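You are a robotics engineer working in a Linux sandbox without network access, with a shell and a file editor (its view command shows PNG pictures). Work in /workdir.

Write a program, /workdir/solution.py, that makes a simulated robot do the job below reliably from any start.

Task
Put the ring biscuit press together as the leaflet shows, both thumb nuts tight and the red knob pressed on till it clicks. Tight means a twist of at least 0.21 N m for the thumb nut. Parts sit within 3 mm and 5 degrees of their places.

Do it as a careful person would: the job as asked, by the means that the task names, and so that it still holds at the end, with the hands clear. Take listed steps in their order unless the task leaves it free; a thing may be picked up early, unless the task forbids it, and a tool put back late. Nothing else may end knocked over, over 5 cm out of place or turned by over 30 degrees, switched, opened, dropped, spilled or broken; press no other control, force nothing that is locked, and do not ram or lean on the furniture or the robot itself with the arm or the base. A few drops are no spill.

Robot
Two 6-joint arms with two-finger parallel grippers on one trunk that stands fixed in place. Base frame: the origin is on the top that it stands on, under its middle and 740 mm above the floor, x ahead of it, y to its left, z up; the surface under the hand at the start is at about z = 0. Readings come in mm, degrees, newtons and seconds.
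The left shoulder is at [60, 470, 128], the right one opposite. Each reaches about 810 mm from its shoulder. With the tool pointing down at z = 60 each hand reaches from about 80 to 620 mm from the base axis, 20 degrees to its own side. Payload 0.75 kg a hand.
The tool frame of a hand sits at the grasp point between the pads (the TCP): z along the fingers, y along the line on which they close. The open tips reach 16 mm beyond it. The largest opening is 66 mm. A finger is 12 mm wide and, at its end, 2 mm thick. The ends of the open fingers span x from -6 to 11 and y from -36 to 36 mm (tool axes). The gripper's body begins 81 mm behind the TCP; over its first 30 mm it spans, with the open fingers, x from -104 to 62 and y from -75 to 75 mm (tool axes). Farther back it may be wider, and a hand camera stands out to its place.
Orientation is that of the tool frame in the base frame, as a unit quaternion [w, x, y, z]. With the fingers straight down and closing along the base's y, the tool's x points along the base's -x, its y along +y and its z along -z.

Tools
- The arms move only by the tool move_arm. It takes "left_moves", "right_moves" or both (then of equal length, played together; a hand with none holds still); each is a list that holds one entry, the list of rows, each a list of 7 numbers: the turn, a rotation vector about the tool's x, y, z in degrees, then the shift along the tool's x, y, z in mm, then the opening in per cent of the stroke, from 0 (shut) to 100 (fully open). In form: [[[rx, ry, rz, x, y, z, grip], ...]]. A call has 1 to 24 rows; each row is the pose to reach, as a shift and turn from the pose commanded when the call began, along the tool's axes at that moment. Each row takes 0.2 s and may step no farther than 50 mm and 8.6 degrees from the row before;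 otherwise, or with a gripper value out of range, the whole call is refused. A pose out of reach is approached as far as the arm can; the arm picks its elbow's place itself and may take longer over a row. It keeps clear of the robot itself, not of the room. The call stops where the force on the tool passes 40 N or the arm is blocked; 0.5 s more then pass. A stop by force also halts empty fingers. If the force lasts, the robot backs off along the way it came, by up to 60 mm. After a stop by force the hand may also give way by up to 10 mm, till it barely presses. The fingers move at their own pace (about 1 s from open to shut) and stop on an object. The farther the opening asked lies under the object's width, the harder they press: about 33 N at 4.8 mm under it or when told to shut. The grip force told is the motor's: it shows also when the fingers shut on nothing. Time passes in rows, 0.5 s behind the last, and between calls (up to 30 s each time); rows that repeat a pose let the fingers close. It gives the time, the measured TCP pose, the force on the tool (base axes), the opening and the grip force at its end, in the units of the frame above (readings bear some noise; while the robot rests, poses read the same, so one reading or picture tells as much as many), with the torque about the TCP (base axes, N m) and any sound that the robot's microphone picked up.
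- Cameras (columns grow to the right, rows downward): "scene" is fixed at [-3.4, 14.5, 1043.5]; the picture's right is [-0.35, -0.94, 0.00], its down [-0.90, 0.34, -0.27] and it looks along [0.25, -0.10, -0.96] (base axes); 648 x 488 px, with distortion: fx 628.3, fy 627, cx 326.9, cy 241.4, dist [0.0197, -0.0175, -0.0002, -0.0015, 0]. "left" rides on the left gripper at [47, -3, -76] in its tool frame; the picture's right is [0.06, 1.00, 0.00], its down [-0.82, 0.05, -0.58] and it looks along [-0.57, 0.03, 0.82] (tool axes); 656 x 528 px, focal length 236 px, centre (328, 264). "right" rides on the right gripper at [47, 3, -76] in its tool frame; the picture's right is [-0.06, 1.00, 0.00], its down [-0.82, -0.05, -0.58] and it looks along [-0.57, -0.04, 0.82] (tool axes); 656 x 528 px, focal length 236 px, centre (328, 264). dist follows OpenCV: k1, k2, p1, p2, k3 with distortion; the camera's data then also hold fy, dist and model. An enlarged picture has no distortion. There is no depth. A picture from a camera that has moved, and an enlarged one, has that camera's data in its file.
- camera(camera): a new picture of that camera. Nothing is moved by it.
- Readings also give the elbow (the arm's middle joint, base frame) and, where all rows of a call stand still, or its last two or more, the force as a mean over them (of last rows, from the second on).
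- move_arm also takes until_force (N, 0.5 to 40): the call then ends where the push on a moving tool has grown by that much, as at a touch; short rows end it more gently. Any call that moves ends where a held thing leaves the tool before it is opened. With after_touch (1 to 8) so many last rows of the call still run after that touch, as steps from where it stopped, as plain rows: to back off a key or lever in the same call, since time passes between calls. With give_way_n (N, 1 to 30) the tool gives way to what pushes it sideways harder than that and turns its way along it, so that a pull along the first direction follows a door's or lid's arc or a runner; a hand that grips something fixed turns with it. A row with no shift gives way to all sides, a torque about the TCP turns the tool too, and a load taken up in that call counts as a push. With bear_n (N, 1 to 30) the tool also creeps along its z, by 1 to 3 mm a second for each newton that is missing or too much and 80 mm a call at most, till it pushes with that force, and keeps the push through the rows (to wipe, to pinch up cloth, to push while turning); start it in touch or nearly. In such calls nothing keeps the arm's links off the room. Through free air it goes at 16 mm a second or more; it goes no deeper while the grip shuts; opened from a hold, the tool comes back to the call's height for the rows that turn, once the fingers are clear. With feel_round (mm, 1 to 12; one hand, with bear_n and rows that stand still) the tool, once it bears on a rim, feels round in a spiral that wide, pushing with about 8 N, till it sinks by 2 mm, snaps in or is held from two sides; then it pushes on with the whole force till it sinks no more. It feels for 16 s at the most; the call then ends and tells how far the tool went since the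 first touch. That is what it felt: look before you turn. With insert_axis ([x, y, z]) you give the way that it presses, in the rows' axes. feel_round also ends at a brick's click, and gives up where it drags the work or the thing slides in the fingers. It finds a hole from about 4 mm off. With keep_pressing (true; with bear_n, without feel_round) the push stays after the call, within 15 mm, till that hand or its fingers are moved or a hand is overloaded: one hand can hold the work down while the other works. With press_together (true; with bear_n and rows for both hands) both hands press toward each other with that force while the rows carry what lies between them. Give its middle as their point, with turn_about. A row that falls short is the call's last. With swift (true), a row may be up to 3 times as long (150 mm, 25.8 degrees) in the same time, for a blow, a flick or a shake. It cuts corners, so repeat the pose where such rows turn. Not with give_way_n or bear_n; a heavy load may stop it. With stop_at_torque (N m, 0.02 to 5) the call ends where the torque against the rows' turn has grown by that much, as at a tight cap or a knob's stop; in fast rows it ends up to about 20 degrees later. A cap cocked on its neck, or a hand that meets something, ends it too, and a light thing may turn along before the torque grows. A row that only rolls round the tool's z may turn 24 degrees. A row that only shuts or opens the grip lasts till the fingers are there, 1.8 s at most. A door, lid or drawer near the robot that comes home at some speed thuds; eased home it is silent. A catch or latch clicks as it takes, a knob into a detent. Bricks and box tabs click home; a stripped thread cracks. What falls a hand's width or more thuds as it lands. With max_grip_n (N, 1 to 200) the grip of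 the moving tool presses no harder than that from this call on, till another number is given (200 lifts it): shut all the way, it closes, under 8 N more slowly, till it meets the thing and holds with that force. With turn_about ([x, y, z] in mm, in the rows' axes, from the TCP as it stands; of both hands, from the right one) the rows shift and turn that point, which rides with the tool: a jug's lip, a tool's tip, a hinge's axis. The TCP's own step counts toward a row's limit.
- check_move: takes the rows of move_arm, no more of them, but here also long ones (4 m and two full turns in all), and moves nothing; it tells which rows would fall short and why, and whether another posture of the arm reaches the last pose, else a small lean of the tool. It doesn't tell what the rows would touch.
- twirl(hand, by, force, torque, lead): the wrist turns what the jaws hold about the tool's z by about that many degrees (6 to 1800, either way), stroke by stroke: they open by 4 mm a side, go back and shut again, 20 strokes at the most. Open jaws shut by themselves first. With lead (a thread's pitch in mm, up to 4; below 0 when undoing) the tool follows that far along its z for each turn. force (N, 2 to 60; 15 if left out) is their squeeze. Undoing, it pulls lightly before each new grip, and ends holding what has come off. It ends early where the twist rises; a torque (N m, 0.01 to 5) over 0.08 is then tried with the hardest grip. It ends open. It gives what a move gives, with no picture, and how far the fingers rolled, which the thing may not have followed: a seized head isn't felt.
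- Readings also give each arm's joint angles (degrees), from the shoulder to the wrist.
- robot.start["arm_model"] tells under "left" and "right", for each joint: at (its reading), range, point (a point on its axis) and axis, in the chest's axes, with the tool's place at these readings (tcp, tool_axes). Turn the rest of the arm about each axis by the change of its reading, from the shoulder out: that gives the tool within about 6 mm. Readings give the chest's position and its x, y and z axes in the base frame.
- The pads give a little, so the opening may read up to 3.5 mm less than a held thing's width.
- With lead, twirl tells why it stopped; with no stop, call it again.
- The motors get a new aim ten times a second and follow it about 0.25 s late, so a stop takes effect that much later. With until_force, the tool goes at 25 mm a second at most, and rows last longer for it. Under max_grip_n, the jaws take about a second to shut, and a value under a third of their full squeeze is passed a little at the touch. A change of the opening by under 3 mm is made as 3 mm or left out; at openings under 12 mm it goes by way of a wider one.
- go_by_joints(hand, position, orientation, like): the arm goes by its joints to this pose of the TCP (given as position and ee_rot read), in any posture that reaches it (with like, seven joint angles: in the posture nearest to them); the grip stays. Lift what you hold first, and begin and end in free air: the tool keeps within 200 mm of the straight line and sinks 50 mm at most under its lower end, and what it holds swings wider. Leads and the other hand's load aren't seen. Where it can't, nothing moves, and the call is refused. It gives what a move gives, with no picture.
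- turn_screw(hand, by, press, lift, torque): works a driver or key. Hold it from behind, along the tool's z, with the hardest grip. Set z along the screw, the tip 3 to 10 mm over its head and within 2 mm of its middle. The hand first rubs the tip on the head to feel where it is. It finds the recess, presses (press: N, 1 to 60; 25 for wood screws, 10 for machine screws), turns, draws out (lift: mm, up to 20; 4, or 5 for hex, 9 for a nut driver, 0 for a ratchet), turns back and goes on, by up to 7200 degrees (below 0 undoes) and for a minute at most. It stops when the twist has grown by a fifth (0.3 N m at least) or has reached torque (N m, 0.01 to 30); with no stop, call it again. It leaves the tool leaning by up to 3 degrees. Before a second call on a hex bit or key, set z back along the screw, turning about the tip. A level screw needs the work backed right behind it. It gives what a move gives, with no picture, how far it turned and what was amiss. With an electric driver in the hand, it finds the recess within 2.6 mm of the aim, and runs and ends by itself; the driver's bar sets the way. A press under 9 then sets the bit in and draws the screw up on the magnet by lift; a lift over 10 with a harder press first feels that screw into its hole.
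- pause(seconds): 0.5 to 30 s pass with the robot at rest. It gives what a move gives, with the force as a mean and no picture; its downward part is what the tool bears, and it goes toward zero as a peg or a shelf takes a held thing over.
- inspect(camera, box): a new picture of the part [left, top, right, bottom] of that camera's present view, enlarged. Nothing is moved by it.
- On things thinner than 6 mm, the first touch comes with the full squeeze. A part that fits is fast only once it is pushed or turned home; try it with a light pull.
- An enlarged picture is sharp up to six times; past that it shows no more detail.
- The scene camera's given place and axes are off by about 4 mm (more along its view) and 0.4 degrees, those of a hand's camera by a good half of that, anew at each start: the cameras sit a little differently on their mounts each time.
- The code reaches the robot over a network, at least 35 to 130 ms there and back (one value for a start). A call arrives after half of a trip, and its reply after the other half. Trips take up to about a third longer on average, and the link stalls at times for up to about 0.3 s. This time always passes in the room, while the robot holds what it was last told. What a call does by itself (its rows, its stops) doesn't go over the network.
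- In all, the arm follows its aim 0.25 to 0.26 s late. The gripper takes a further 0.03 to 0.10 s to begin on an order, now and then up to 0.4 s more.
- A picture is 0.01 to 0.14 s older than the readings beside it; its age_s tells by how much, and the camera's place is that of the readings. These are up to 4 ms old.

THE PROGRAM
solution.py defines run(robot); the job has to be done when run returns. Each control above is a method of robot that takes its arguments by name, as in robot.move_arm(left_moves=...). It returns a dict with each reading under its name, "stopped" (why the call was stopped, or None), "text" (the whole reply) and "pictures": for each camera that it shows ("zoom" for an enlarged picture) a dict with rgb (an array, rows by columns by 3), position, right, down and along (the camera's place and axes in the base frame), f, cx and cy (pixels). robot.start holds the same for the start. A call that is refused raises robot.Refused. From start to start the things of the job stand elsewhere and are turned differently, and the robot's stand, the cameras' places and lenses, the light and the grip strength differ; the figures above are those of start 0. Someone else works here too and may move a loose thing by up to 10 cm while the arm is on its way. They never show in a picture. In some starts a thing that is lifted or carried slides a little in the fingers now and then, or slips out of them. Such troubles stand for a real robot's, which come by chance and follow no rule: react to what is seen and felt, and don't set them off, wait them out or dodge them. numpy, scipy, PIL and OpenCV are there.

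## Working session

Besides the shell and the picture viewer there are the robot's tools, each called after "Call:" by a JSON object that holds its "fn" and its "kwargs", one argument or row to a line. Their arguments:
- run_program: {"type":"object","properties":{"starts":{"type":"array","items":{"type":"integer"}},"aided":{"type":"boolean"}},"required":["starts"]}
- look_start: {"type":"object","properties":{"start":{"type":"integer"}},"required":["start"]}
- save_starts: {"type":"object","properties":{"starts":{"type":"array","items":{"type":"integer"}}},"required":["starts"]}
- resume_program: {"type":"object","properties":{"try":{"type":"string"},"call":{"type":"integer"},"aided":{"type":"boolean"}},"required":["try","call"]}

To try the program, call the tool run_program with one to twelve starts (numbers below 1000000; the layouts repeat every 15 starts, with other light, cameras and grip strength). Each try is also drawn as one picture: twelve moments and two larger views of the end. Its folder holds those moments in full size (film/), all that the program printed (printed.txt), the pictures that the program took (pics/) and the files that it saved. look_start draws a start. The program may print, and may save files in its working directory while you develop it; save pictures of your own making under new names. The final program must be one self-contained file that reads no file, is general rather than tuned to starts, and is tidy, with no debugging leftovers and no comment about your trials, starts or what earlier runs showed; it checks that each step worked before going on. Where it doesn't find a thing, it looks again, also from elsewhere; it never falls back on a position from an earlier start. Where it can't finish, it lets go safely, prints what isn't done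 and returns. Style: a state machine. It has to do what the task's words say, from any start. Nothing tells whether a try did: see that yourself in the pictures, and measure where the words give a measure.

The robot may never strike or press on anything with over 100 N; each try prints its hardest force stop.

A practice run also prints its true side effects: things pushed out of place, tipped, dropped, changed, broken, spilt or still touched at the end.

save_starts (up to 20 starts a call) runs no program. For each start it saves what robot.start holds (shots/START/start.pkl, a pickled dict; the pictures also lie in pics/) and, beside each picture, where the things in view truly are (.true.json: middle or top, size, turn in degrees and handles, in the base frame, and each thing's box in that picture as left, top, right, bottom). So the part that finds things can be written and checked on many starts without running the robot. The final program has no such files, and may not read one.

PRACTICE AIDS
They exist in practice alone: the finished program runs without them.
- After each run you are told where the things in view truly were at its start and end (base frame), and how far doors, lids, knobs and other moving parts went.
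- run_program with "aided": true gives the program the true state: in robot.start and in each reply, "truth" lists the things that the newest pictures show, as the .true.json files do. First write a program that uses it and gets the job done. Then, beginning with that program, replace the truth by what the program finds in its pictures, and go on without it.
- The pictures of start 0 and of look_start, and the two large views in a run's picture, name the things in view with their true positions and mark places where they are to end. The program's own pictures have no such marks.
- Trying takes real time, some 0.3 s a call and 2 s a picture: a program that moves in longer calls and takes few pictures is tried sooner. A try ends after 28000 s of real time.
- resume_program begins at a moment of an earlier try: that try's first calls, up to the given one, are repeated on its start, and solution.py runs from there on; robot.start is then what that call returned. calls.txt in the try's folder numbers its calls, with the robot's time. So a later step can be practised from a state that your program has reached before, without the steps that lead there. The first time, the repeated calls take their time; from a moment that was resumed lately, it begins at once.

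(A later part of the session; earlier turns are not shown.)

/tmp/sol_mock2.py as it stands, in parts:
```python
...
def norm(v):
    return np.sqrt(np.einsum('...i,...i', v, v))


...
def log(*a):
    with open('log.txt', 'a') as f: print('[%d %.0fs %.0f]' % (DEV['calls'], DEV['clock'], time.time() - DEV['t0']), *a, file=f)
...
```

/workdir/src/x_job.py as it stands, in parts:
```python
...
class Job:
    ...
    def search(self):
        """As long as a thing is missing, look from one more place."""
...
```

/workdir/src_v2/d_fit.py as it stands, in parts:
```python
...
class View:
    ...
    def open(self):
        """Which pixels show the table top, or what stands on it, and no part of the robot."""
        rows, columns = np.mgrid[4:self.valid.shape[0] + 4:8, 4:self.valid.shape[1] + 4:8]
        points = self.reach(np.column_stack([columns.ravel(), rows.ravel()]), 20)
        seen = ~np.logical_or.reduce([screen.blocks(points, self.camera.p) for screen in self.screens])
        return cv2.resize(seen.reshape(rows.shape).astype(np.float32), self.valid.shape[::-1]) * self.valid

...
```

Call:
{"fn": "run_program", "kwargs": {
  "starts": [108,114,123,129,102,103,104,105,106,107,109,113]
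}}

```text
start 108: the program ran to its end; ended at 864 s after 480 calls; force stops 0; side effects: none; picture: runs/033_start108/film.png
truly, at the start (base frame, mm): press stand middle [312.0, 37.0, 100.0], turned 177.0 degrees; catch dish middle [197.0, -160.0, 17.0], turned -90.0 degrees; wide yoke middle [136.0, 306.0, 13.0], turned 28.0 degrees; die cup middle [197.0, -240.0, 20.0], turned -90.0 degrees; ring die middle [197.0, -310.0, 23.0], turned -90.0 degrees; dough barrel middle [420.0, -242.0, 20.0], turned 92.0 degrees; plunger middle [307.0, -174.0, 72.0], turned 71.0 degrees; spacer sleeve middle [324.0, 331.0, 51.0], turned -97.0 degrees; spacer sleeve middle [317.0, 271.0, 51.0], turned -97.0 degrees; narrow bridge middle [252.0, 279.0, 14.0], turned -97.0 degrees; thumb nut middle [386.0, 201.0, 8.0], turned -22.0 degrees; thumb nut middle [361.0, 265.0, 9.0], turned -31.0 degrees; palm knob middle [391.0, -172.0, 19.0], turned -177.0 degrees; press leaflet middle [532.0, 29.0, 133.0], turned -90.0 degrees; draining board middle [257.0, -230.0, 8.0], turned -90.0 degrees; peg board middle [240.0, 266.0, 14.0], turned -97.0 degrees
truly, at the end (base frame, mm): press stand middle [312.0, 37.0, 100.0], turned 176.0 degrees; catch dish middle [312.0, 38.0, 28.0], turned -109.0 degrees; wide yoke middle [313.0, 38.0, 80.0], turned -4.0 degrees; die cup middle [313.0, 38.0, 83.0], turned -113.0 degrees; dough barrel middle [313.0, 38.0, 124.0], turned 23.0 degrees; plunger middle [313.0, 37.0, 169.0], turned 81.0 degrees; spacer sleeve middle [374.0, 33.0, 127.0], turned -138.0 degrees; spacer sleeve middle [250.0, 41.0, 127.0], turned -89.0 degrees; narrow bridge middle [313.0, 37.0, 176.0], turned -4.0 degrees; thumb nut middle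 [250.0, 41.0, 190.0], turned 129.0 degrees; thumb nut middle [374.0, 34.0, 190.0], turned -69.0 degrees; palm knob middle [313.0, 37.0, 237.0], turned -63.0 degrees; tea towel middle [270.0, -527.0, 22.0], its own corners [[292.0, -442.0, 1.0], [215.0, -550.0, 1.0], [223.0, -612.0, 15.0], [360.0, -471.0, 1.0]], 23% lying open; peg board middle [240.0, 266.0, 14.0], turned -97.0 degrees; draining board middle [257.0, -230.0, 8.0], turned -90.0 degrees
A nut is tight: the twist was read as 0.37 N m.
A nut is tight: the twist was read as 0.46 N m.
The press is put together.

start 114: the program ran to its end; ended at 929 s after 515 calls; force stops 0; side effects: none; picture: runs/033_start114/film.png
truly, at the start (base frame, mm): press stand middle [395.0, 12.0, 100.0], turned -110.0 degrees; catch dish middle [290.0, -166.0, 17.0], turned -88.0 degrees; wide yoke middle [252.0, 346.0, 13.0], turned 44.0 degrees; die cup middle [293.0, -246.0, 20.0], turned -88.0 degrees; ring die middle [295.0, -316.0, 23.0], turned -88.0 degrees; dough barrel middle [509.0, -221.0, 20.0], turned 77.0 degrees; plunger middle [362.0, -171.0, 72.0], turned 177.0 degrees; spacer sleeve middle [432.0, 345.0, 51.0], turned -90.0 degrees; spacer sleeve middle [432.0, 285.0, 51.0], turned -90.0 degrees; narrow bridge middle [367.0, 285.0, 14.0], turned -90.0 degrees; thumb nut middle [342.0, 162.0, 16.0], turned 126.0 degrees; thumb nut middle [475.0, 223.0, 12.0], turned 173.0 degrees; palm knob middle [363.0, -312.0, 24.0], turned 9.0 degrees; draining board middle [352.0, -233.0, 8.0], turned -88.0 degrees; press leaflet middle [631.0, 21.0, 133.0], turned -89.0 degrees; peg board middle [357.0, 270.0, 14.0], turned -90.0 degrees
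truly, at the end (base frame, mm): press stand middle [395.0, 12.0, 100.0], turned -110.0 degrees; catch dish middle [395.0, 12.0, 28.0], turned -70.0 degrees; wide yoke middle [395.0, 12.0, 80.0], turned 70.0 degrees; die cup middle [395.0, 12.0, 83.0], turned -70.0 degrees; ring die middle [396.0, 11.0, 90.0], turned -71.0 degrees; dough barrel middle [395.0, 11.0, 124.0], turned 151.0 degrees; plunger middle [395.0, 12.0, 169.0], turned -153.0 degrees; spacer sleeve middle [415.0, 70.0, 127.0], turned -95.0 degrees; spacer sleeve middle [374.0, -47.0, 127.0], turned -122.0 degrees; narrow bridge middle [395.0, 11.0, 176.0], turned -110.0 degrees; thumb nut middle [374.0, -46.0, 190.0], turned 164.0 degrees; thumb nut middle [416.0, 70.0, 190.0], turned 98.0 degrees; palm knob middle [395.0, 12.0, 237.0], turned 71.0 degrees; tea towel middle [370.0, -527.0, 22.0], its own corners [[392.0, -442.0, 1.0], [315.0, -550.0, 1.0], [323.0, -612.0, 15.0], [460.0, -471.0, 1.0]], 23% lying open; peg board middle [357.0, 270.0, 14.0], turned -90.0 degrees; draining board middle [352.0, -233.0, 8.0], turned -88.0 degrees
A nut is tight: the twist was read as 0.42 N m.
A nut is tight: the twist was read as 0.43 N m.
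The press is put together.

start 123: the program ran to its end; ended at 906 s after 507 calls; force stops 0; side effects: none; picture: runs/033_start123/film.png
truly, at the start (base frame, mm): press stand middle [312.0, 37.0, 100.0], turned 177.0 degrees; catch dish middle [197.0, -160.0, 17.0], turned -90.0 degrees; wide yoke middle [136.0, 306.0, 13.0], turned 28.0 degrees; die cup middle [197.0, -240.0, 20.0], turned -90.0 degrees; ring die middle [197.0, -310.0, 23.0], turned -90.0 degrees; dough barrel middle [420.0, -242.0, 20.0], turned 92.0 degrees; plunger middle [307.0, -174.0, 72.0], turned 71.0 degrees; spacer sleeve middle [324.0, 331.0, 51.0], turned -97.0 degrees; spacer sleeve middle [317.0, 271.0, 51.0], turned -97.0 degrees; narrow bridge middle [252.0, 279.0, 14.0], turned -97.0 degrees; thumb nut middle [386.0, 201.0, 8.0], turned -22.0 degrees; thumb nut middle [361.0, 265.0, 9.0], turned -31.0 degrees; palm knob middle [391.0, -172.0, 19.0], turned -177.0 degrees; press leaflet middle [532.0, 29.0, 133.0], turned -90.0 degrees; draining board middle [257.0, -230.0, 8.0], turned -90.0 degrees; peg board middle [240.0, 266.0, 14.0], turned -97.0 degrees
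truly, at the end (base frame, mm): press stand middle [312.0, 37.0, 100.0], turned 177.0 degrees; catch dish middle [313.0, 37.0, 28.0], turned -5.0 degrees; wide yoke middle [313.0, 38.0, 80.0], turned -3.0 degrees; die cup middle [313.0, 38.0, 83.0], turned -124.0 degrees; dough barrel middle [313.0, 38.0, 124.0], turned 27.0 degrees; plunger middle [313.0, 38.0, 169.0], turned 75.0 degrees; spacer sleeve middle [251.0, 41.0, 127.0], turned -108.0 degrees; spacer sleeve middle [374.0, 33.0, 127.0], turned 162.0 degrees; narrow bridge middle [312.0, 37.0, 176.0], turned -4.0 degrees; thumb nut middle [374.0, 34.0, 190.0], turned -67.0 degrees; thumb nut middle [250.0, 41.0, 190.0], turned -111.0 degrees; palm knob middle [314.0, 38.0, 237.0], turned -63.0 degrees; tea towel middle [270.0, -527.0, 22.0], its own corners [[292.0, -442.0, 1.0], [215.0, -550.0, 1.0], [223.0, -612.0, 15.0], [360.0, -471.0, 1.0]], 23% lying open; draining board middle [257.0, -230.0, 8.0], turned -90.0 degrees; peg board middle [240.0, 266.0, 14.0], turned -97.0 degrees
A nut is tight: the twist was read as 0.44 N m.
A nut is tight: the twist was read as 0.37 N m.
The press is put together.

start 129: the program ran to its end; ended at 1073 s after 613 calls; force stops 0; side effects: none; picture: runs/033_start129/film.png
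truly, at the start (base frame, mm): press stand middle [395.0, 12.0, 100.0], turned -109.0 degrees; catch dish middle [290.0, -166.0, 17.0], turned -88.0 degrees; wide yoke middle [252.0, 346.0, 13.0], turned 44.0 degrees; die cup middle [293.0, -245.0, 20.0], turned -88.0 degrees; ring die middle [296.0, -315.0, 23.0], turned -88.0 degrees; dough barrel middle [509.0, -221.0, 20.0], turned 77.0 degrees; plunger middle [362.0, -171.0, 72.0], turned 177.0 degrees; spacer sleeve middle [432.0, 345.0, 51.0], turned -90.0 degrees; spacer sleeve middle [432.0, 285.0, 51.0], turned -90.0 degrees; narrow bridge middle [367.0, 285.0, 14.0], turned -90.0 degrees; thumb nut middle [342.0, 162.0, 16.0], turned 126.0 degrees; thumb nut middle [475.0, 223.0, 12.0], turned 173.0 degrees; palm knob middle [363.0, -312.0, 24.0], turned 9.0 degrees; draining board middle [352.0, -233.0, 8.0], turned -88.0 degrees; press leaflet middle [631.0, 22.0, 133.0], turned -89.0 degrees; peg board middle [357.0, 270.0, 14.0], turned -90.0 degrees
truly, at the end (base frame, mm): press stand middle [395.0, 12.0, 100.0], turned -110.0 degrees; catch dish middle [395.0, 12.0, 28.0], turned -70.0 degrees; wide yoke middle [395.0, 12.0, 80.0], turned 71.0 degrees; die cup middle [395.0, 13.0, 83.0], turned -65.0 degrees; dough barrel middle [396.0, 13.0, 124.0], turned 152.0 degrees; plunger middle [396.0, 12.0, 169.0], turned -155.0 degrees; spacer sleeve middle [416.0, 70.0, 127.0], turned -92.0 degrees; spacer sleeve middle [374.0, -47.0, 127.0], turned -140.0 degrees; narrow bridge middle [396.0, 12.0, 176.0], turned 70.0 degrees; thumb nut middle [374.0, -47.0, 190.0], turned 155.0 degrees; thumb nut middle [416.0, 70.0, 190.0], turned 92.0 degrees; palm knob middle [396.0, 12.0, 237.0], turned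 73.0 degrees; tea towel middle [370.0, -527.0, 22.0], its own corners [[392.0, -442.0, 1.0], [315.0, -550.0, 1.0], [323.0, -612.0, 15.0], [460.0, -471.0, 1.0]], 23% lying open; peg board middle [356.0, 271.0, 14.0], turned -90.0 degrees; draining board middle [351.0, -234.0, 8.0], turned -88.0 degrees
No way to take the barrel is seen: it is looked for again from close by.
A nut is tight: the twist was read as 0.47 N m.
A nut is tight: the twist was read as 0.45 N m.
The press is put together.

start 102: the program ran to its end; ended at 838 s after 453 calls; force stops 0; side effects: none; picture: runs/033_start102/film.png
truly, at the start (base frame, mm): press stand middle [266.0, 14.0, 100.0], turned -89.0 degrees; catch dish middle [195.0, -160.0, 17.0], turned -90.0 degrees; wide yoke middle [136.0, 285.0, 12.0], turned 111.0 degrees; die cup middle [196.0, -240.0, 20.0], turned -90.0 degrees; ring die middle [196.0, -310.0, 23.0], turned -90.0 degrees; dough barrel middle [298.0, -125.0, 52.0], turned -35.0 degrees; plunger middle [363.0, -270.0, 72.0], turned 149.0 degrees; spacer sleeve middle [332.0, 345.0, 51.0], turned -90.0 degrees; spacer sleeve middle [332.0, 285.0, 51.0], turned -90.0 degrees; narrow bridge middle [267.0, 285.0, 14.0], turned -90.0 degrees; thumb nut middle [225.0, 174.0, 16.0], turned -139.0 degrees; thumb nut middle [374.0, 178.0, 12.0], turned -22.0 degrees; palm knob middle [266.0, -306.0, 24.0], turned -3.0 degrees; press leaflet middle [527.0, 20.0, 133.0], turned -90.0 degrees; peg board middle [257.0, 270.0, 14.0], turned -90.0 degrees; draining board middle [255.0, -229.0, 8.0], turned -90.0 degrees
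truly, at the end (base frame, mm): press stand middle [266.0, 14.0, 100.0], turned -89.0 degrees; catch dish middle [266.0, 15.0, 28.0], turned -69.0 degrees; wide yoke middle [266.0, 14.0, 80.0], turned -89.0 degrees; die cup middle [266.0, 14.0, 83.0], turned 153.0 degrees; dough barrel middle [266.0, 14.0, 124.0], turned -21.0 degrees; plunger middle [266.0, 14.0, 169.0], turned -178.0 degrees; spacer sleeve middle [267.0, -48.0, 127.0], turned -52.0 degrees; spacer sleeve middle [265.0, 76.0, 127.0], turned -119.0 degrees; narrow bridge middle [266.0, 14.0, 176.0], turned -89.0 degrees; thumb nut middle [265.0, 76.0, 190.0], turned -143.0 degrees; thumb nut middle [267.0, -48.0, 190.0], turned -88.0 degrees; palm knob middle [266.0, 14.0, 237.0], turned -1.0 degrees; tea towel middle [270.0, -527.0, 22.0], its own corners [[292.0, -442.0, 1.0], [215.0, -550.0, 1.0], [223.0, -612.0, 15.0], [360.0, -471.0, 1.0]], 23% lying open; peg board middle [257.0, 270.0, 14.0], turned -90.0 degrees; draining board middle [255.0, -229.0, 8.0], turned -90.0 degrees
A nut is tight: the twist was read as 0.38 N m.
A nut is tight: the twist was read as 0.33 N m.
The press is put together.

start 103: the program ran to its end; ended at 971 s after 511 calls; force stops 0; side effects: none; picture: runs/033_start103/film.png
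truly, at the start (base frame, mm): press stand middle [358.0, 72.0, 100.0], turned 162.0 degrees; catch dish middle [153.0, -101.0, 9.0], turned 39.0 degrees; wide yoke middle [239.0, 416.0, 13.0], turned -81.0 degrees; die cup middle [247.0, -190.0, 20.0], turned -90.0 degrees; ring die middle [240.0, -315.0, 15.0], turned 45.0 degrees; dough barrel middle [465.0, -71.0, 42.0], turned -149.0 degrees; plunger middle [408.0, -180.0, 72.0], turned -108.0 degrees; spacer sleeve middle [379.0, 394.0, 51.0], turned -91.0 degrees; spacer sleeve middle [378.0, 334.0, 51.0], turned -91.0 degrees; narrow bridge middle [322.0, 308.0, 14.0], turned -87.0 degrees; thumb nut middle [233.0, 223.0, 16.0], turned 51.0 degrees; thumb nut middle [406.0, 280.0, 16.0], turned 46.0 degrees; palm knob middle [411.0, -284.0, 24.0], turned 70.0 degrees; draining board middle [307.0, -180.0, 8.0], turned -90.0 degrees; press leaflet middle [578.0, 71.0, 133.0], turned -90.0 degrees; peg board middle [303.0, 321.0, 14.0], turned -91.0 degrees
truly, at the end (base frame, mm): press stand middle [358.0, 72.0, 100.0], turned 162.0 degrees; catch dish middle [357.0, 73.0, 28.0], turned 100.0 degrees; wide yoke middle [358.0, 73.0, 80.0], turned 162.0 degrees; die cup middle [358.0, 72.0, 83.0], turned -2.0 degrees; dough barrel middle [358.0, 72.0, 124.0], turned -99.0 degrees; plunger middle [358.0, 72.0, 169.0], turned -78.0 degrees; spacer sleeve middle [299.0, 92.0, 127.0], turned -124.0 degrees; spacer sleeve middle [417.0, 53.0, 127.0], turned 159.0 degrees; narrow bridge middle [358.0, 72.0, 176.0], turned -18.0 degrees; thumb nut middle [299.0, 92.0, 190.0], turned 2.0 degrees; thumb nut middle [417.0, 52.0, 190.0], turned 1.0 degrees; palm knob middle [358.0, 72.0, 237.0], turned 137.0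 degrees; tea towel middle [320.0, -477.0, 22.0], its own corners [[342.0, -392.0, 1.0], [265.0, -500.0, 1.0], [273.0, -562.0, 15.0], [410.0, -421.0, 1.0]], 23% lying open; peg board middle [303.0, 321.0, 14.0], turned -91.0 degrees; draining board middle [307.0, -180.0, 8.0], turned -90.0 degrees
A nut is tight: the twist was read as 0.33 N m.
A nut is tight: the twist was read as 0.40 N m.
The press is put together.

start 104: the program ran to its end; ended at 878 s after 476 calls; force stops 0; side effects: none; picture: runs/033_start104/film.png
truly, at the start (base frame, mm): press stand middle [307.0, 20.0, 100.0], turned -90.0 degrees; catch dish middle [247.0, -160.0, 17.0], turned -90.0 degrees; wide yoke middle [224.0, 318.0, 13.0], turned 93.0 degrees; die cup middle [247.0, -240.0, 20.0], turned -90.0 degrees; ring die middle [244.0, -367.0, 15.0], turned -158.0 degrees; dough barrel middle [361.0, -123.0, 52.0], turned -44.0 degrees; plunger middle [408.0, -326.0, 72.0], turned 51.0 degrees; spacer sleeve middle [372.0, 327.0, 51.0], turned -95.0 degrees; spacer sleeve middle [368.0, 267.0, 51.0], turned -95.0 degrees; narrow bridge middle [303.0, 272.0, 14.0], turned -95.0 degrees; thumb nut middle [378.0, 206.0, 16.0], turned 103.0 degrees; thumb nut middle [430.0, 152.0, 8.0], turned 141.0 degrees; palm knob middle [456.0, -230.0, 21.0], turned 37.0 degrees; draining board middle [307.0, -230.0, 8.0], turned -90.0 degrees; press leaflet middle [577.0, 20.0, 133.0], turned -90.0 degrees; peg board middle [292.0, 258.0, 14.0], turned -95.0 degrees
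truly, at the end (base frame, mm): press stand middle [307.0, 20.0, 100.0], turned -90.0 degrees; catch dish middle [307.0, 20.0, 28.0], turned -59.0 degrees; wide yoke middle [308.0, 21.0, 80.0], turned -90.0 degrees; die cup middle [308.0, 20.0, 83.0], turned -81.0 degrees; dough barrel middle [308.0, 20.0, 124.0], turned -39.0 degrees; plunger middle [307.0, 20.0, 169.0], turned 73.0 degrees; spacer sleeve middle [307.0, 82.0, 127.0], turned -127.0 degrees; spacer sleeve middle [307.0, -42.0, 127.0], turned -118.0 degrees; narrow bridge middle [308.0, 20.0, 176.0], turned -90.0 degrees; thumb nut middle [307.0, 82.0, 190.0], turned 52.0 degrees; thumb nut middle [307.0, -42.0, 190.0], turned -63.0 degrees; palm knob middle [307.0, 20.0, 237.0], turned -69.0 degrees; tea towel middle [320.0, -527.0, 22.0], its own corners [[342.0, -442.0, 1.0], [265.0, -550.0, 1.0], [273.0, -612.0, 15.0], [410.0, -471.0, 1.0]], 23% lying open; peg board middle [292.0, 258.0, 14.0], turned -95.0 degrees; draining board middle [307.0, -230.0, 8.0], turned -90.0 degrees
A nut is tight: the twist was read as 0.40 N m.
A nut is tight: the twist was read as 0.49 N m.
The press is put together.

start 105: the program ran to its end; ended at 1073 s after 579 calls; force stops 0; side effects: none; picture: runs/033_start105/film.png
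truly, at the start (base frame, mm): press stand middle [353.0, -16.0, 100.0], turned -3.0 degrees; catch dish middle [232.0, -221.0, 17.0], turned -88.0 degrees; wide yoke middle [213.0, 261.0, 13.0], turned -80.0 degrees; die cup middle [236.0, -301.0, 20.0], turned -88.0 degrees; ring die middle [239.0, -371.0, 23.0], turned -88.0 degrees; dough barrel middle [403.0, -260.0, 52.0], turned 73.0 degrees; plunger middle [371.0, -97.0, 23.0], turned -6.0 degrees; spacer sleeve middle [364.0, 267.0, 51.0], turned -89.0 degrees; spacer sleeve middle [365.0, 207.0, 51.0], turned -89.0 degrees; narrow bridge middle [300.0, 206.0, 14.0], turned -89.0 degrees; thumb nut middle [431.0, 219.0, 8.0], turned -6.0 degrees; thumb nut middle [395.0, 108.0, 16.0], turned 163.0 degrees; palm knob middle [391.0, -370.0, 24.0], turned -174.0 degrees; peg board middle [290.0, 191.0, 14.0], turned -89.0 degrees; press leaflet middle [577.0, -30.0, 133.0], turned -90.0 degrees; draining board middle [295.0, -288.0, 8.0], turned -88.0 degrees
truly, at the end (base frame, mm): press stand middle [354.0, -17.0, 100.0], turned -3.0 degrees; catch dish middle [354.0, -18.0, 28.0], turned 4.0 degrees; wide yoke middle [354.0, -16.0, 80.0], turned 177.0 degrees; die cup middle [355.0, -16.0, 83.0], turned 15.0 degrees; dough barrel middle [355.0, -16.0, 124.0], turned 64.0 degrees; plunger middle [355.0, -17.0, 169.0], turned 19.0 degrees; spacer sleeve middle [292.0, -14.0, 127.0], turned -94.0 degrees; spacer sleeve middle [416.0, -20.0, 127.0], turned -172.0 degrees; narrow bridge middle [354.0, -17.0, 176.0], turned -3.0 degrees; thumb nut middle [292.0, -14.0, 190.0], turned -58.0 degrees; thumb nut middle [416.0, -20.0, 190.0], turned 146.0 degrees; palm knob middle [354.0, -17.0, 237.0],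 turned -145.0 degrees; tea towel middle [320.0, -577.0, 22.0], its own corners [[342.0, -492.0, 1.0], [265.0, -600.0, 1.0], [273.0, -662.0, 15.0], [410.0, -521.0, 1.0]], 23% lying open; draining board middle [295.0, -288.0, 8.0], turned -88.0 degrees; peg board middle [291.0, 191.0, 14.0], turned -89.0 degrees
A nut is tight: the twist was read as 0.39 N m.
A nut is tight: the twist was read as 0.36 N m.
The press is put together.

start 106: the program ran to its end; ended at 933 s after 488 calls; force stops 0; side effects: none; picture: runs/033_start106/film.png
truly, at the start (base frame, mm): press stand middle [257.0, -44.0, 100.0], turned -89.0 degrees; catch dish middle [161.0, -202.0, 17.0], turned 75.0 degrees; wide yoke middle [135.0, 232.0, 11.0], turned 104.0 degrees; die cup middle [188.0, -290.0, 20.0], turned -87.0 degrees; ring die middle [191.0, -360.0, 23.0], turned -87.0 degrees; dough barrel middle [345.0, -284.0, 52.0], turned -178.0 degrees; plunger middle [420.0, -185.0, 49.0], turned 88.0 degrees; spacer sleeve middle [332.0, 295.0, 51.0], turned -90.0 degrees; spacer sleeve middle [332.0, 235.0, 51.0], turned -90.0 degrees; narrow bridge middle [249.0, 224.0, 14.0], turned -88.0 degrees; thumb nut middle [381.0, 197.0, 8.0], turned -101.0 degrees; thumb nut middle [373.0, 96.0, 8.0], turned 105.0 degrees; palm knob middle [270.0, -358.0, 24.0], turned -132.0 degrees; draining board middle [247.0, -276.0, 8.0], turned -87.0 degrees; peg board middle [257.0, 220.0, 14.0], turned -90.0 degrees; tea towel middle [270.0, -577.0, 22.0], its own corners [[292.0, -492.0, 1.0], [215.0, -600.0, 1.0], [223.0, -662.0, 15.0], [360.0, -521.0, 1.0]], 23% lying open
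truly, at the end (base frame, mm): press stand middle [257.0, -44.0, 100.0], turned -89.0 degrees; catch dish middle [258.0, -44.0, 28.0], turned 86.0 degrees; wide yoke middle [257.0, -44.0, 80.0], turned -89.0 degrees; die cup middle [257.0, -44.0, 83.0], turned -70.0 degrees; dough barrel middle [257.0, -43.0, 124.0], turned -144.0 degrees; plunger middle [257.0, -44.0, 169.0], turned 81.0 degrees; spacer sleeve middle [259.0, -106.0, 127.0], turned 28.0 degrees; spacer sleeve middle [256.0, 18.0, 127.0], turned -121.0 degrees; narrow bridge middle [258.0, -45.0, 176.0], turned -89.0 degrees; thumb nut middle [256.0, 18.0, 190.0], turned 158.0 degrees; thumb nut middle [259.0, -106.0, 190.0], turned 96.0 degrees; palm knob middle [257.0, -44.0, 237.0], turned -142.0 degrees; tea towel middle [270.0, -577.0, 22.0], its own corners [[292.0, -492.0, 1.0], [215.0, -600.0, 1.0], [223.0, -662.0, 15.0], [360.0, -521.0, 1.0]], 23% lying open; draining board middle [247.0, -276.0, 8.0], turned -87.0 degrees; peg board middle [256.0, 220.0, 14.0], turned -90.0 degrees
A nut is tight: the twist was read as 0.35 N m.
A nut is tight: the twist was read as 0.38 N m.
The press is put together.

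start 107: the program ran to its end; ended at 974 s after 528 calls; force stops 0; side effects: none; picture: runs/033_start107/film.png
truly, at the start (base frame, mm): press stand middle [310.0, -1.0, 100.0], turned -42.0 degrees; catch dish middle [64.0, -160.0, 9.0], turned 71.0 degrees; wide yoke middle [180.0, 209.0, 13.0], turned 92.0 degrees; die cup middle [197.0, -240.0, 20.0], turned -90.0 degrees; ring die middle [197.0, -310.0, 23.0], turned -90.0 degrees; dough barrel middle [353.0, -146.0, 52.0], turned 155.0 degrees; plunger middle [293.0, -246.0, 72.0], turned -61.0 degrees; spacer sleeve middle [332.0, 345.0, 51.0], turned -90.0 degrees; spacer sleeve middle [332.0, 285.0, 51.0], turned -90.0 degrees; narrow bridge middle [267.0, 285.0, 14.0], turned -90.0 degrees; thumb nut middle [275.0, 167.0, 16.0], turned 23.0 degrees; thumb nut middle [362.0, 170.0, 16.0], turned -31.0 degrees; palm knob middle [432.0, -235.0, 16.0], turned 93.0 degrees; press leaflet middle [527.0, 20.0, 133.0], turned -90.0 degrees; draining board middle [257.0, -230.0, 8.0], turned -90.0 degrees; peg board middle [257.0, 270.0, 14.0], turned -90.0 degrees
truly, at the end (base frame, mm): press stand middle [310.0, -1.0, 100.0], turned -42.0 degrees; catch dish middle [310.0, -1.0, 28.0], turned 98.0 degrees; wide yoke middle [310.0, -2.0, 80.0], turned -42.0 degrees; die cup middle [310.0, -2.0, 83.0], turned -36.0 degrees; dough barrel middle [310.0, -1.0, 124.0], turned -129.0 degrees; plunger middle [311.0, -1.0, 169.0], turned -79.0 degrees; spacer sleeve middle [264.0, 40.0, 127.0], turned -107.0 degrees; spacer sleeve middle [356.0, -43.0, 127.0], turned 101.0 degrees; narrow bridge middle [310.0, -1.0, 176.0], turned 138.0 degrees; thumb nut middle [264.0, 40.0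, 190.0], turned 171.0 degrees; thumb nut middle [356.0, -43.0, 190.0], turned -37.0 degrees; palm knob middle [311.0, -1.0, 237.0], turned 75.0 degrees; tea towel middle [270.0, -527.0, 22.0], its own corners [[292.0, -442.0, 1.0], [215.0, -550.0, 1.0], [223.0, -612.0, 15.0], [360.0, -471.0, 1.0]], 23% lying open; peg board middle [257.0, 270.0, 14.0], turned -90.0 degrees; draining board middle [257.0, -230.0, 8.0], turned -90.0 degrees
Trouble at the bridge: the bridge is not where it seemed to be
A nut is tight: the twist was read as 0.36 N m.
A nut is tight: the twist was read as 0.41 N m.
The press is put together.

start 109: the program ran to its end; ended at 900 s after 485 calls; force stops 0; side effects: none; picture: runs/033_start109/film.png
truly, at the start (base frame, mm): press stand middle [257.0, -30.0, 100.0], turned -90.0 degrees; catch dish middle [193.0, -214.0, 17.0], turned -93.0 degrees; wide yoke middle [152.0, 244.0, 13.0], turned -55.0 degrees; die cup middle [188.0, -293.0, 20.0], turned -93.0 degrees; ring die middle [184.0, -363.0, 23.0], turned -93.0 degrees; dough barrel middle [279.0, -469.0, 21.0], turned 174.0 degrees; plunger middle [350.0, -282.0, 72.0], turned 137.0 degrees; spacer sleeve middle [328.0, 329.0, 51.0], turned -88.0 degrees; spacer sleeve middle [331.0, 269.0, 51.0], turned -88.0 degrees; narrow bridge middle [266.0, 266.0, 14.0], turned -88.0 degrees; thumb nut middle [375.0, 244.0, 12.0], turned 168.0 degrees; thumb nut middle [305.0, 133.0, 11.0], turned 147.0 degrees; palm knob middle [370.0, -373.0, 19.0], turned 39.0 degrees; peg board middle [257.0, 251.0, 14.0], turned -88.0 degrees; tea towel middle [271.0, -578.0, 20.0], its own corners [[292.0, -493.0, 1.0], [215.0, -600.0, 1.0], [223.0, -662.0, 15.0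], [361.0, -521.0, 1.0]], 23% lying open; draining board middle [249.0, -287.0, 8.0], turned -93.0 degrees
truly, at the end (base frame, mm): press stand middle [257.0, -30.0, 100.0], turned -90.0 degrees; catch dish middle [257.0, -29.0, 28.0], turned -36.0 degrees; wide yoke middle [258.0, -30.0, 80.0], turned 90.0 degrees; die cup middle [258.0, -30.0, 83.0], turned 133.0 degrees; dough barrel middle [258.0, -30.0, 124.0], turned 56.0 degrees; plunger middle [258.0, -29.0, 169.0], turned 169.0 degrees; spacer sleeve middle [258.0, 32.0, 127.0], turned -97.0 degrees; spacer sleeve middle [257.0, -92.0, 127.0], turned -151.0 degrees; narrow bridge middle [258.0, -30.0, 176.0], turned -90.0 degrees; thumb nut middle [257.0, 32.0, 190.0], turned -111.0 degrees; thumb nut middle [257.0, -92.0, 190.0], turned 178.0 degrees; palm knob middle [258.0, -29.0, 237.0], turned 117.0 degrees; draining board middle [249.0, -287.0, 8.0], turned -93.0 degrees; tea towel middle [271.0, -578.0, 21.0], its own corners [[292.0, -493.0, 1.0], [215.0, -600.0, 1.0], [223.0, -662.0, 15.0], [361.0, -521.0, 1.0]], 23% lying open; peg board middle [256.0, 251.0, 14.0], turned -88.0 degrees
A nut is tight: the twist was read as 0.35 N m.
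A nut is tight: the twist was read as 0.43 N m.
The press is put together.

start 113: the program ran to its end; ended at 933 s after 504 calls; force stops 0; side effects: none; picture: runs/033_start113/film.png
truly, at the start (base frame, mm): press stand middle [394.0, 24.0, 100.0], turned -85.0 degrees; catch dish middle [297.0, -160.0, 17.0], turned -90.0 degrees; wide yoke middle [242.0, 372.0, 12.0], turned 144.0 degrees; die cup middle [297.0, -240.0, 20.0], turned -90.0 degrees; ring die middle [297.0, -310.0, 23.0], turned -90.0 degrees; dough barrel middle [404.0, -147.0, 52.0], turned 3.0 degrees; plunger middle [560.0, -286.0, 12.0], turned -89.0 degrees; spacer sleeve middle [430.0, 352.0, 51.0], turned -91.0 degrees; spacer sleeve middle [429.0, 292.0, 51.0], turned -91.0 degrees; narrow bridge middle [237.0, 264.0, 13.0], turned 8.0 degrees; thumb nut middle [249.0, 184.0, 16.0], turned 60.0 degrees; thumb nut middle [474.0, 196.0, 11.0], turned -49.0 degrees; palm knob middle [436.0, -218.0, 24.0], turned -30.0 degrees; draining board middle [357.0, -230.0, 8.0], turned -90.0 degrees; peg board middle [354.0, 278.0, 14.0], turned -91.0 degrees; tea towel middle [370.0, -527.0, 22.0], its own corners [[392.0, -442.0, 1.0], [315.0, -550.0, 1.0], [323.0, -612.0, 15.0], [460.0, -471.0, 1.0]], 23% lying open
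truly, at the end (base frame, mm): press stand middle [394.0, 24.0, 100.0], turned -85.0 degrees; catch dish middle [393.0, 25.0, 28.0], turned -48.0 degrees; wide yoke middle [394.0, 25.0, 80.0], turned -85.0 degrees; die cup middle [393.0, 25.0, 83.0], turned 167.0 degrees; ring die middle [393.0, 26.0, 90.0], turned -152.0 degrees; dough barrel middle [393.0, 25.0, 124.0], turned 23.0 degrees; plunger middle [394.0, 24.0, 169.0], turned -112.0 degrees; spacer sleeve middle [389.0, 86.0, 127.0], turned -121.0 degrees; spacer sleeve middle [398.0, -37.0, 127.0], turned -162.0 degrees; narrow bridge middle [394.0, 24.0, 176.0], turned -86.0 degrees; thumb nut middle [389.0, 86.0, 190.0], turned 3.0 degrees; thumb nut middle [399.0, -38.0, 190.0], turned -120.0 degrees; palm knob middle [394.0, 23.0, 237.0], turned 44.0 degrees; tea towel middle [370.0, -527.0, 22.0], its own corners [[392.0, -442.0, 1.0], [315.0, -550.0, 1.0], [323.0, -612.0, 15.0], [460.0, -471.0, 1.0]], 23% lying open; peg board middle [354.0, 278.0, 14.0], turned -91.0 degrees; draining board middle [357.0, -230.0, 8.0], turned -90.0 degrees
A nut is tight: the twist was read as 0.42 N m.
A nut is tight: the twist was read as 0.43 N m.
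The press is put together.
```

View /workdir/runs/033_start129/film.png

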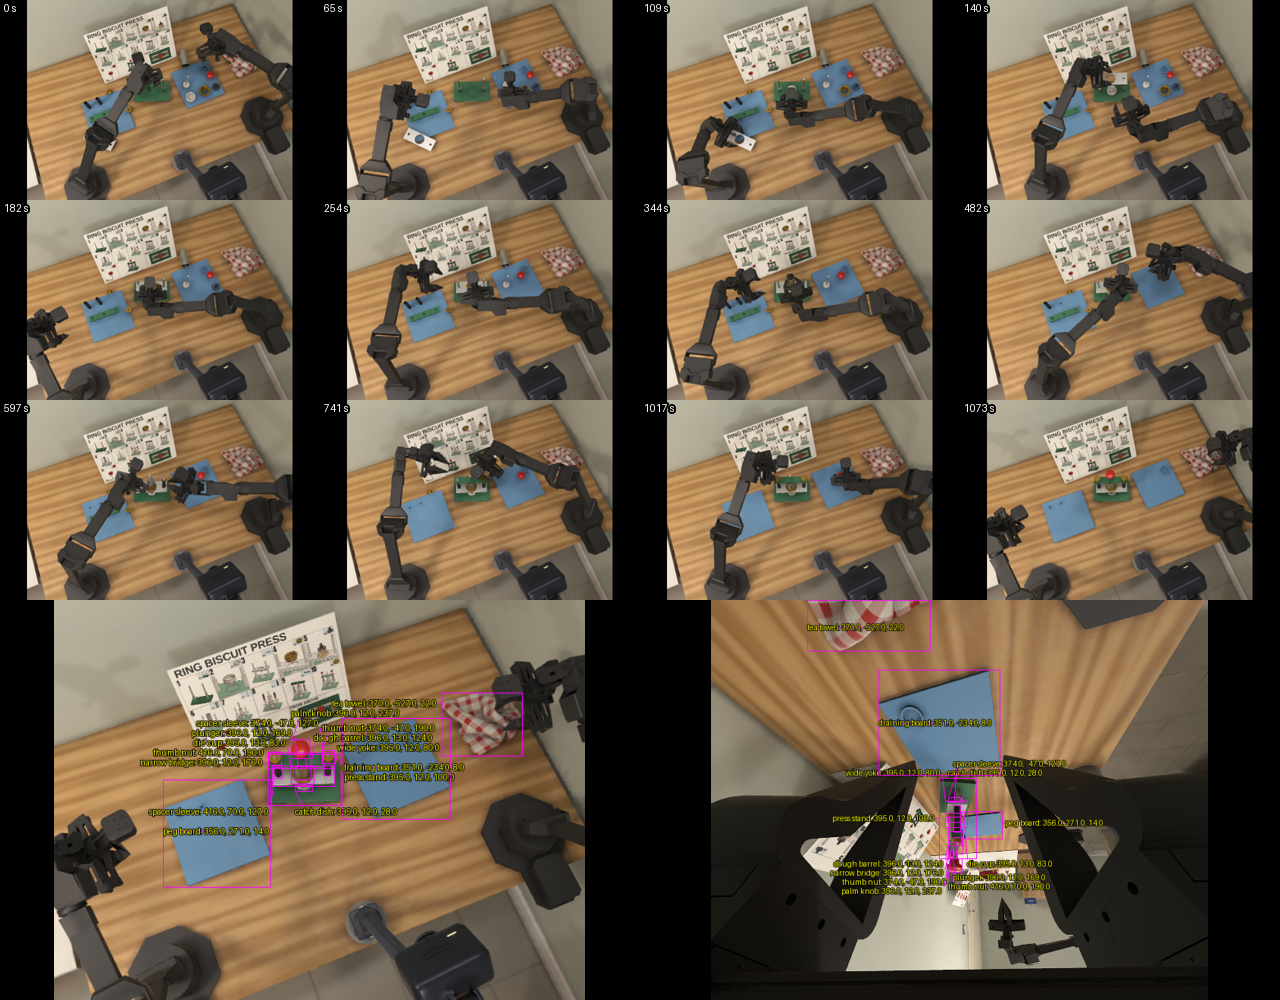

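```bash
cd /workdir; grep -n "world:\|barrel" runs/033_start129/log.txt | grep -v "STATE\|  fit" | cut -c1-420 | head -30; echo; grep -n "bridge" runs/033_start107/log.txt | grep -v "STATE\|world" | cut -c1-220 | head -14; grep -h "END cpu" runs/033_*/log.txt
```

```text
24:[21 15s 588]   find barrel None
25:[21 15s 588]   world: stand [399.   8. 100.] tilt 0; knob [ 367. -317.   25.] tilt 2; cup [ 296. -250.   20.] tilt 0; yoke [257. 344.  14.] tilt 5; bridge [371. 281.  16.] tilt 2; dish [ 293. -170.   17.] tilt 0; plunger [ 366. -174.   72.] tilt 0; sleeve [437. 342.  51.] tilt 1; sleeve [437. 282.  51.] tilt 179; die [ 299. -320.   24.] tilt 1; nut [346. 159.  16.] tilt 5; nut [479. 219.  12.] tilt 45; leaflet [63
44:[32 50s 645]   find barrel barrel [553. 181.  30.] tilt 96 q 0.60 g 2.7 scene
45:[32 50s 645]   world: stand [399.   8. 100.] tilt 0; knob [ 367. -316.   25.] tilt 2; cup [ 296. -249.   20.] tilt 0; yoke [256. 343.  13.] tilt 2; bridge [371. 281.  16.] tilt 2; dish [ 293. -170.   17.] tilt 1; plunger [ 366. -175.   72.] tilt 0; sleeve [435. 344.  51.] tilt 1; sleeve [435. 283.  51.] tilt 179; die [ 299. -320.   24.] tilt 1; nut [346. 159.  16.] tilt 4; nut [478. 220.  12.] tilt 44; barrel [553
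277:[170 310s 1322]   find barrel barrel [ 513. -226.   20.] tilt 91 q 0.54 g 1.4 scene
278:[170 310s 1322]   world: stand [399.   8. 100.] tilt 0; dish [399.   8.  28.] tilt 0; yoke [400.   8.  80.] tilt 0; cup [400.   7.  83.] tilt 0; die [401.   9.  90.] tilt 1; bridge [371. 281.  17.] tilt 2; plunger [ 366. -175.   72.] tilt 0; sleeve [437. 344.  51.] tilt 2; sleeve [437. 283.  51.] tilt 179; nut [346. 159.  16.] tilt 4; nut [479. 219.  12.] tilt 44; knob [ 384. -268.   24.] tilt 1; barrel [ 513. -2
281:[170 310s 1324]   plan barrel [ 513. -226.   20.] tilt 91 right seat cost 2.3 pad [-0.  0. 55.] lean 75 pick q [20. 43. 64. 20. 78. 25.] put q [ 74.  41.  74. -81.  74. 112.] at [399.26   8.25  79.  ]
286:[173 323s 1335]   weigh barrel [ 513. -226.   19.] tilt 91 q 0.72 g 3.0
287:[173 323s 1336]   find barrel barrel [ 514. -226.   19.] tilt 90 q 0.76 g 2.6 right

16:[21 14s 290]   find bridge bridge [269. 282.  14.] tilt 0 q 0.82 g 9.7 left
475:[269 466s 1402]   plan bridge [269. 282.  14.] tilt 0 left seat cost 0.5 pad [-0.    0.   11.74] lean 23 pick q [-28.  -5. 142. -34.  37.  88.] put q [-65.  22.  70.   9.  68. -25.] at [311.11  -6.01 170.  ]
479:[272 471s 1413]   fit f065_inspect_part_bridge ['left'] score 0.21 n 425 shift [-12.09  -7.73   2.46] turn [1.53 0.25 3.39] sd [0.3  0.7  1.06 0.84 2.71 0.28]
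480:[272 471s 1413]   weigh bridge [257. 274.  17.] tilt 2 q 0.00 g -1.2
481:[272 471s 1413]   find bridge bridge [225. 259.  14.] tilt 1 q 0.80 g 3.9 left
482:[273 471s 1417]   fit f066_inspect_part_bridge ['left'] score 0.17 n 300 shift [-4.06 -0.82  5.14] turn [2.96 0.45 0.17] sd [0.83 1.06 1.33 0.84 2.52 0.63]
483:[273 471s 1417]   weigh bridge [221. 259.  19.] tilt 3 q 0.00 g -1.2
484:[273 471s 1417] TROUBLE inspect_part the bridge is not where it seemed to be
498:[292 482s 1466]   find bridge bridge [179. 236.  14.] tilt 1 q 0.87 g 12.2 scene
506:[294 482s 1478]   plan bridge [179. 235.  16.] tilt 1 left seat cost 1.4 pad [-0.    0.   11.25] lean 23 pick q [-68.  10. 121.   7.  69.  13.] put q [-66.  21.  72.  10.  67. 154.] at [311.11  -6.01 170.  ]
510:[297 497s 1484]   fit f073_inspect_part_bridge ['left'] score 0.78 n 260 shift [ 0.31  1.83 -2.67] turn [ 0.54  0.54 -0.13] sd [0.13 0.2  0.25 0.38 1.38 0.09]
511:[297 497s 1484]   weigh bridge [179. 237.  13.] tilt 1 q 0.71 g 4.1
512:[297 497s 1485]   find bridge bridge [179. 237.  13.] tilt 1 q 0.70 g 3.3 left
520:[303 505s 1494]   fit f074_check_hold_bridge ['left'] score 0.85 n 254 shift [-0.04 -0.04  0.96] turn [0.5  0.06 0.22] sd [0.07 0.21 0.18 0.26 1.11 0.07]
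[453 838s 2057] END cpu 213
[511 971s 2240] END cpu 270
[476 878s 2161] END cpu 234
[579 1073s 2512] END cpu 238
[488 933s 2221] END cpu 237
[528 974s 2288] END cpu 262
[480 864s 2125] END cpu 243
[485 900s 2157] END cpu 227
[504 933s 2143] END cpu 226
[515 929s 2173] END cpu 218
[507 906s 2186] END cpu 241
[613 1073s 2694] END cpu 421
```

```bash
cd /workdir; for d in runs/033_*; do echo "$(basename $d) back_out: $(grep 'STATE back_out' $d/log.txt | sed "s/.*('//;s/',.*//" | tr '\n' ' ') | aside: $(grep ASIDE $d/log.txt | awk '{print $5}' | tr '\n' ' ') | setaside $(grep -c 'STATE set_aside' $d/log.txt) | stops $(grep -c STOPPED $d/log.txt) | sounds $(grep SOUND $d/log.txt | sed 's/.*heard //' | tr '\n' ',')"; done
python - <<'E'
import re,glob,collections,numpy as np
S=collections.defaultdict(list); F=collections.defaultdict(list)
for f in glob.glob('/workdir/runs/033_*/log.txt'):
    best={}; st=''
    for l in open(f):
        m=re.search(r'fit f(\d+)_(\w+)_(\w+) \[.*score ([\d.]+) n (\d+)',l)
        if m: k=(m[1],m[2],m[3]); best[k]=max(best.get(k,0),float(m[4]))
        m=re.search(r"STATE (\w+) \('(\w+)",l)
        if m: st=(m[1],m[2])
        m=re.search(r'F \[(.*?)\]',l)
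        if m: F[st].append((round(float(np.linalg.norm(np.array(m[1].split(),float)))),f.split('start')[1][:3]))
    for (t,s,k),v in best.items(): S[(s,k)].append((v,f.split('start')[1][:3]))
for k in sorted(S):
    if k[0] in('verify','align','check_hold','check_nut','inspect_part') and min(S[k])[0]<0.6: print(k,len(S[k]),sorted(S[k])[:4])
for k in sorted(F):
    if max(F[k])[0]>17: print(k,sorted(F[k])[-3:])
E
```

```text
033_start102 back_out: sleeve  | aside:  | setaside 0 | stops 0 | sounds snap,
033_start103 back_out: yoke yoke barrel  | aside:  | setaside 0 | stops 0 | sounds snap,
033_start104 back_out: yoke sleeve nut  | aside:  | setaside 0 | stops 0 | sounds snap,
033_start105 back_out: sleeve sleeve nut  | aside: plunger  | setaside 0 | stops 0 | sounds snap,
033_start106 back_out: yoke nut  | aside:  | setaside 1 | stops 0 | sounds snap,
033_start107 back_out: yoke die  | aside: knob  | setaside 0 | stops 0 | sounds snap,
033_start108 back_out: cup cup sleeve  | aside:  | setaside 0 | stops 0 | sounds snap,
033_start109 back_out: yoke sleeve  | aside:  | setaside 0 | stops 0 | sounds snap,
033_start113 back_out: sleeve bridge  | aside:  | setaside 0 | stops 0 | sounds snap,
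033_start114 back_out: yoke  | aside:  | setaside 0 | stops 0 | sounds snap,
033_start123 back_out: yoke  | aside:  | setaside 0 | stops 0 | sounds snap,
033_start129 back_out: cup cup sleeve sleeve sleeve  | aside:  | setaside 0 | stops 0 | sounds snap,
('align', 'knob') 12 [(0.53, '106'), (0.55, '104'), (0.56, '102'), (0.56, '108')]
('align', 'stand') 344 [(0, '102'), (0, '106'), (0, '106'), (0, '109')]
('align', 'yoke') 20 [(0.53, '103'), (0.53, '103'), (0.54, '103'), (0.55, '113')]
('check_hold', 'knob') 13 [(0.38, '104'), (0.4, '123'), (0.45, '108'), (0.56, '107')]
('check_hold', 'nut') 24 [(0.56, '113'), (0.57, '103'), (0.57, '129'), (0.59, '114')]
('check_nut', 'stand') 48 [(0.49, '104'), (0.5, '105'), (0.53, '105'), (0.57, '106')]
('inspect_part', 'barrel') 13 [(0.43, '109'), (0.52, '109'), (0.63, '123'), (0.66, '105')]
('inspect_part', 'bridge') 14 [(0.17, '107'), (0.21, '107'), (0.65, '129'), (0.66, '105')]
('inspect_part', 'cup') 14 [(0.04, '123'), (0.61, '104'), (0.61, '106'), (0.64, '123')]
('inspect_part', 'die') 13 [(0.57, '123'), (0.59, '129'), (0.61, '103'), (0.63, '104')]
('inspect_part', 'dish') 16 [(0.35, '109'), (0.63, '114'), (0.66, '106'), (0.69, '113')]
('inspect_part', 'knob') 17 [(0.37, '104'), (0.42, '108'), (0.43, '108'), (0.44, '123')]
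('inspect_part', 'nut') 27 [(0.29, '102'), (0.32, '129'), (0.51, '103'), (0.55, '104')]
('inspect_part', 'plunger') 14 [(0.42, '106'), (0.62, '106'), (0.72, '105'), (0.76, '108')]
('verify', 'knob') 12 [(0.54, '113'), (0.58, '103'), (0.58, '108'), (0.59, '104')]
('verify', 'stand') 288 [(0.54, '129'), (0.55, '105'), (0.55, '106'), (0.56, '103')]
('insert', 'nut') [(14, '104'), (14, '107'), (18, '106')]
('press_knob', 'knob') [(21, '114'), (22, '109'), (23, '105')]
```

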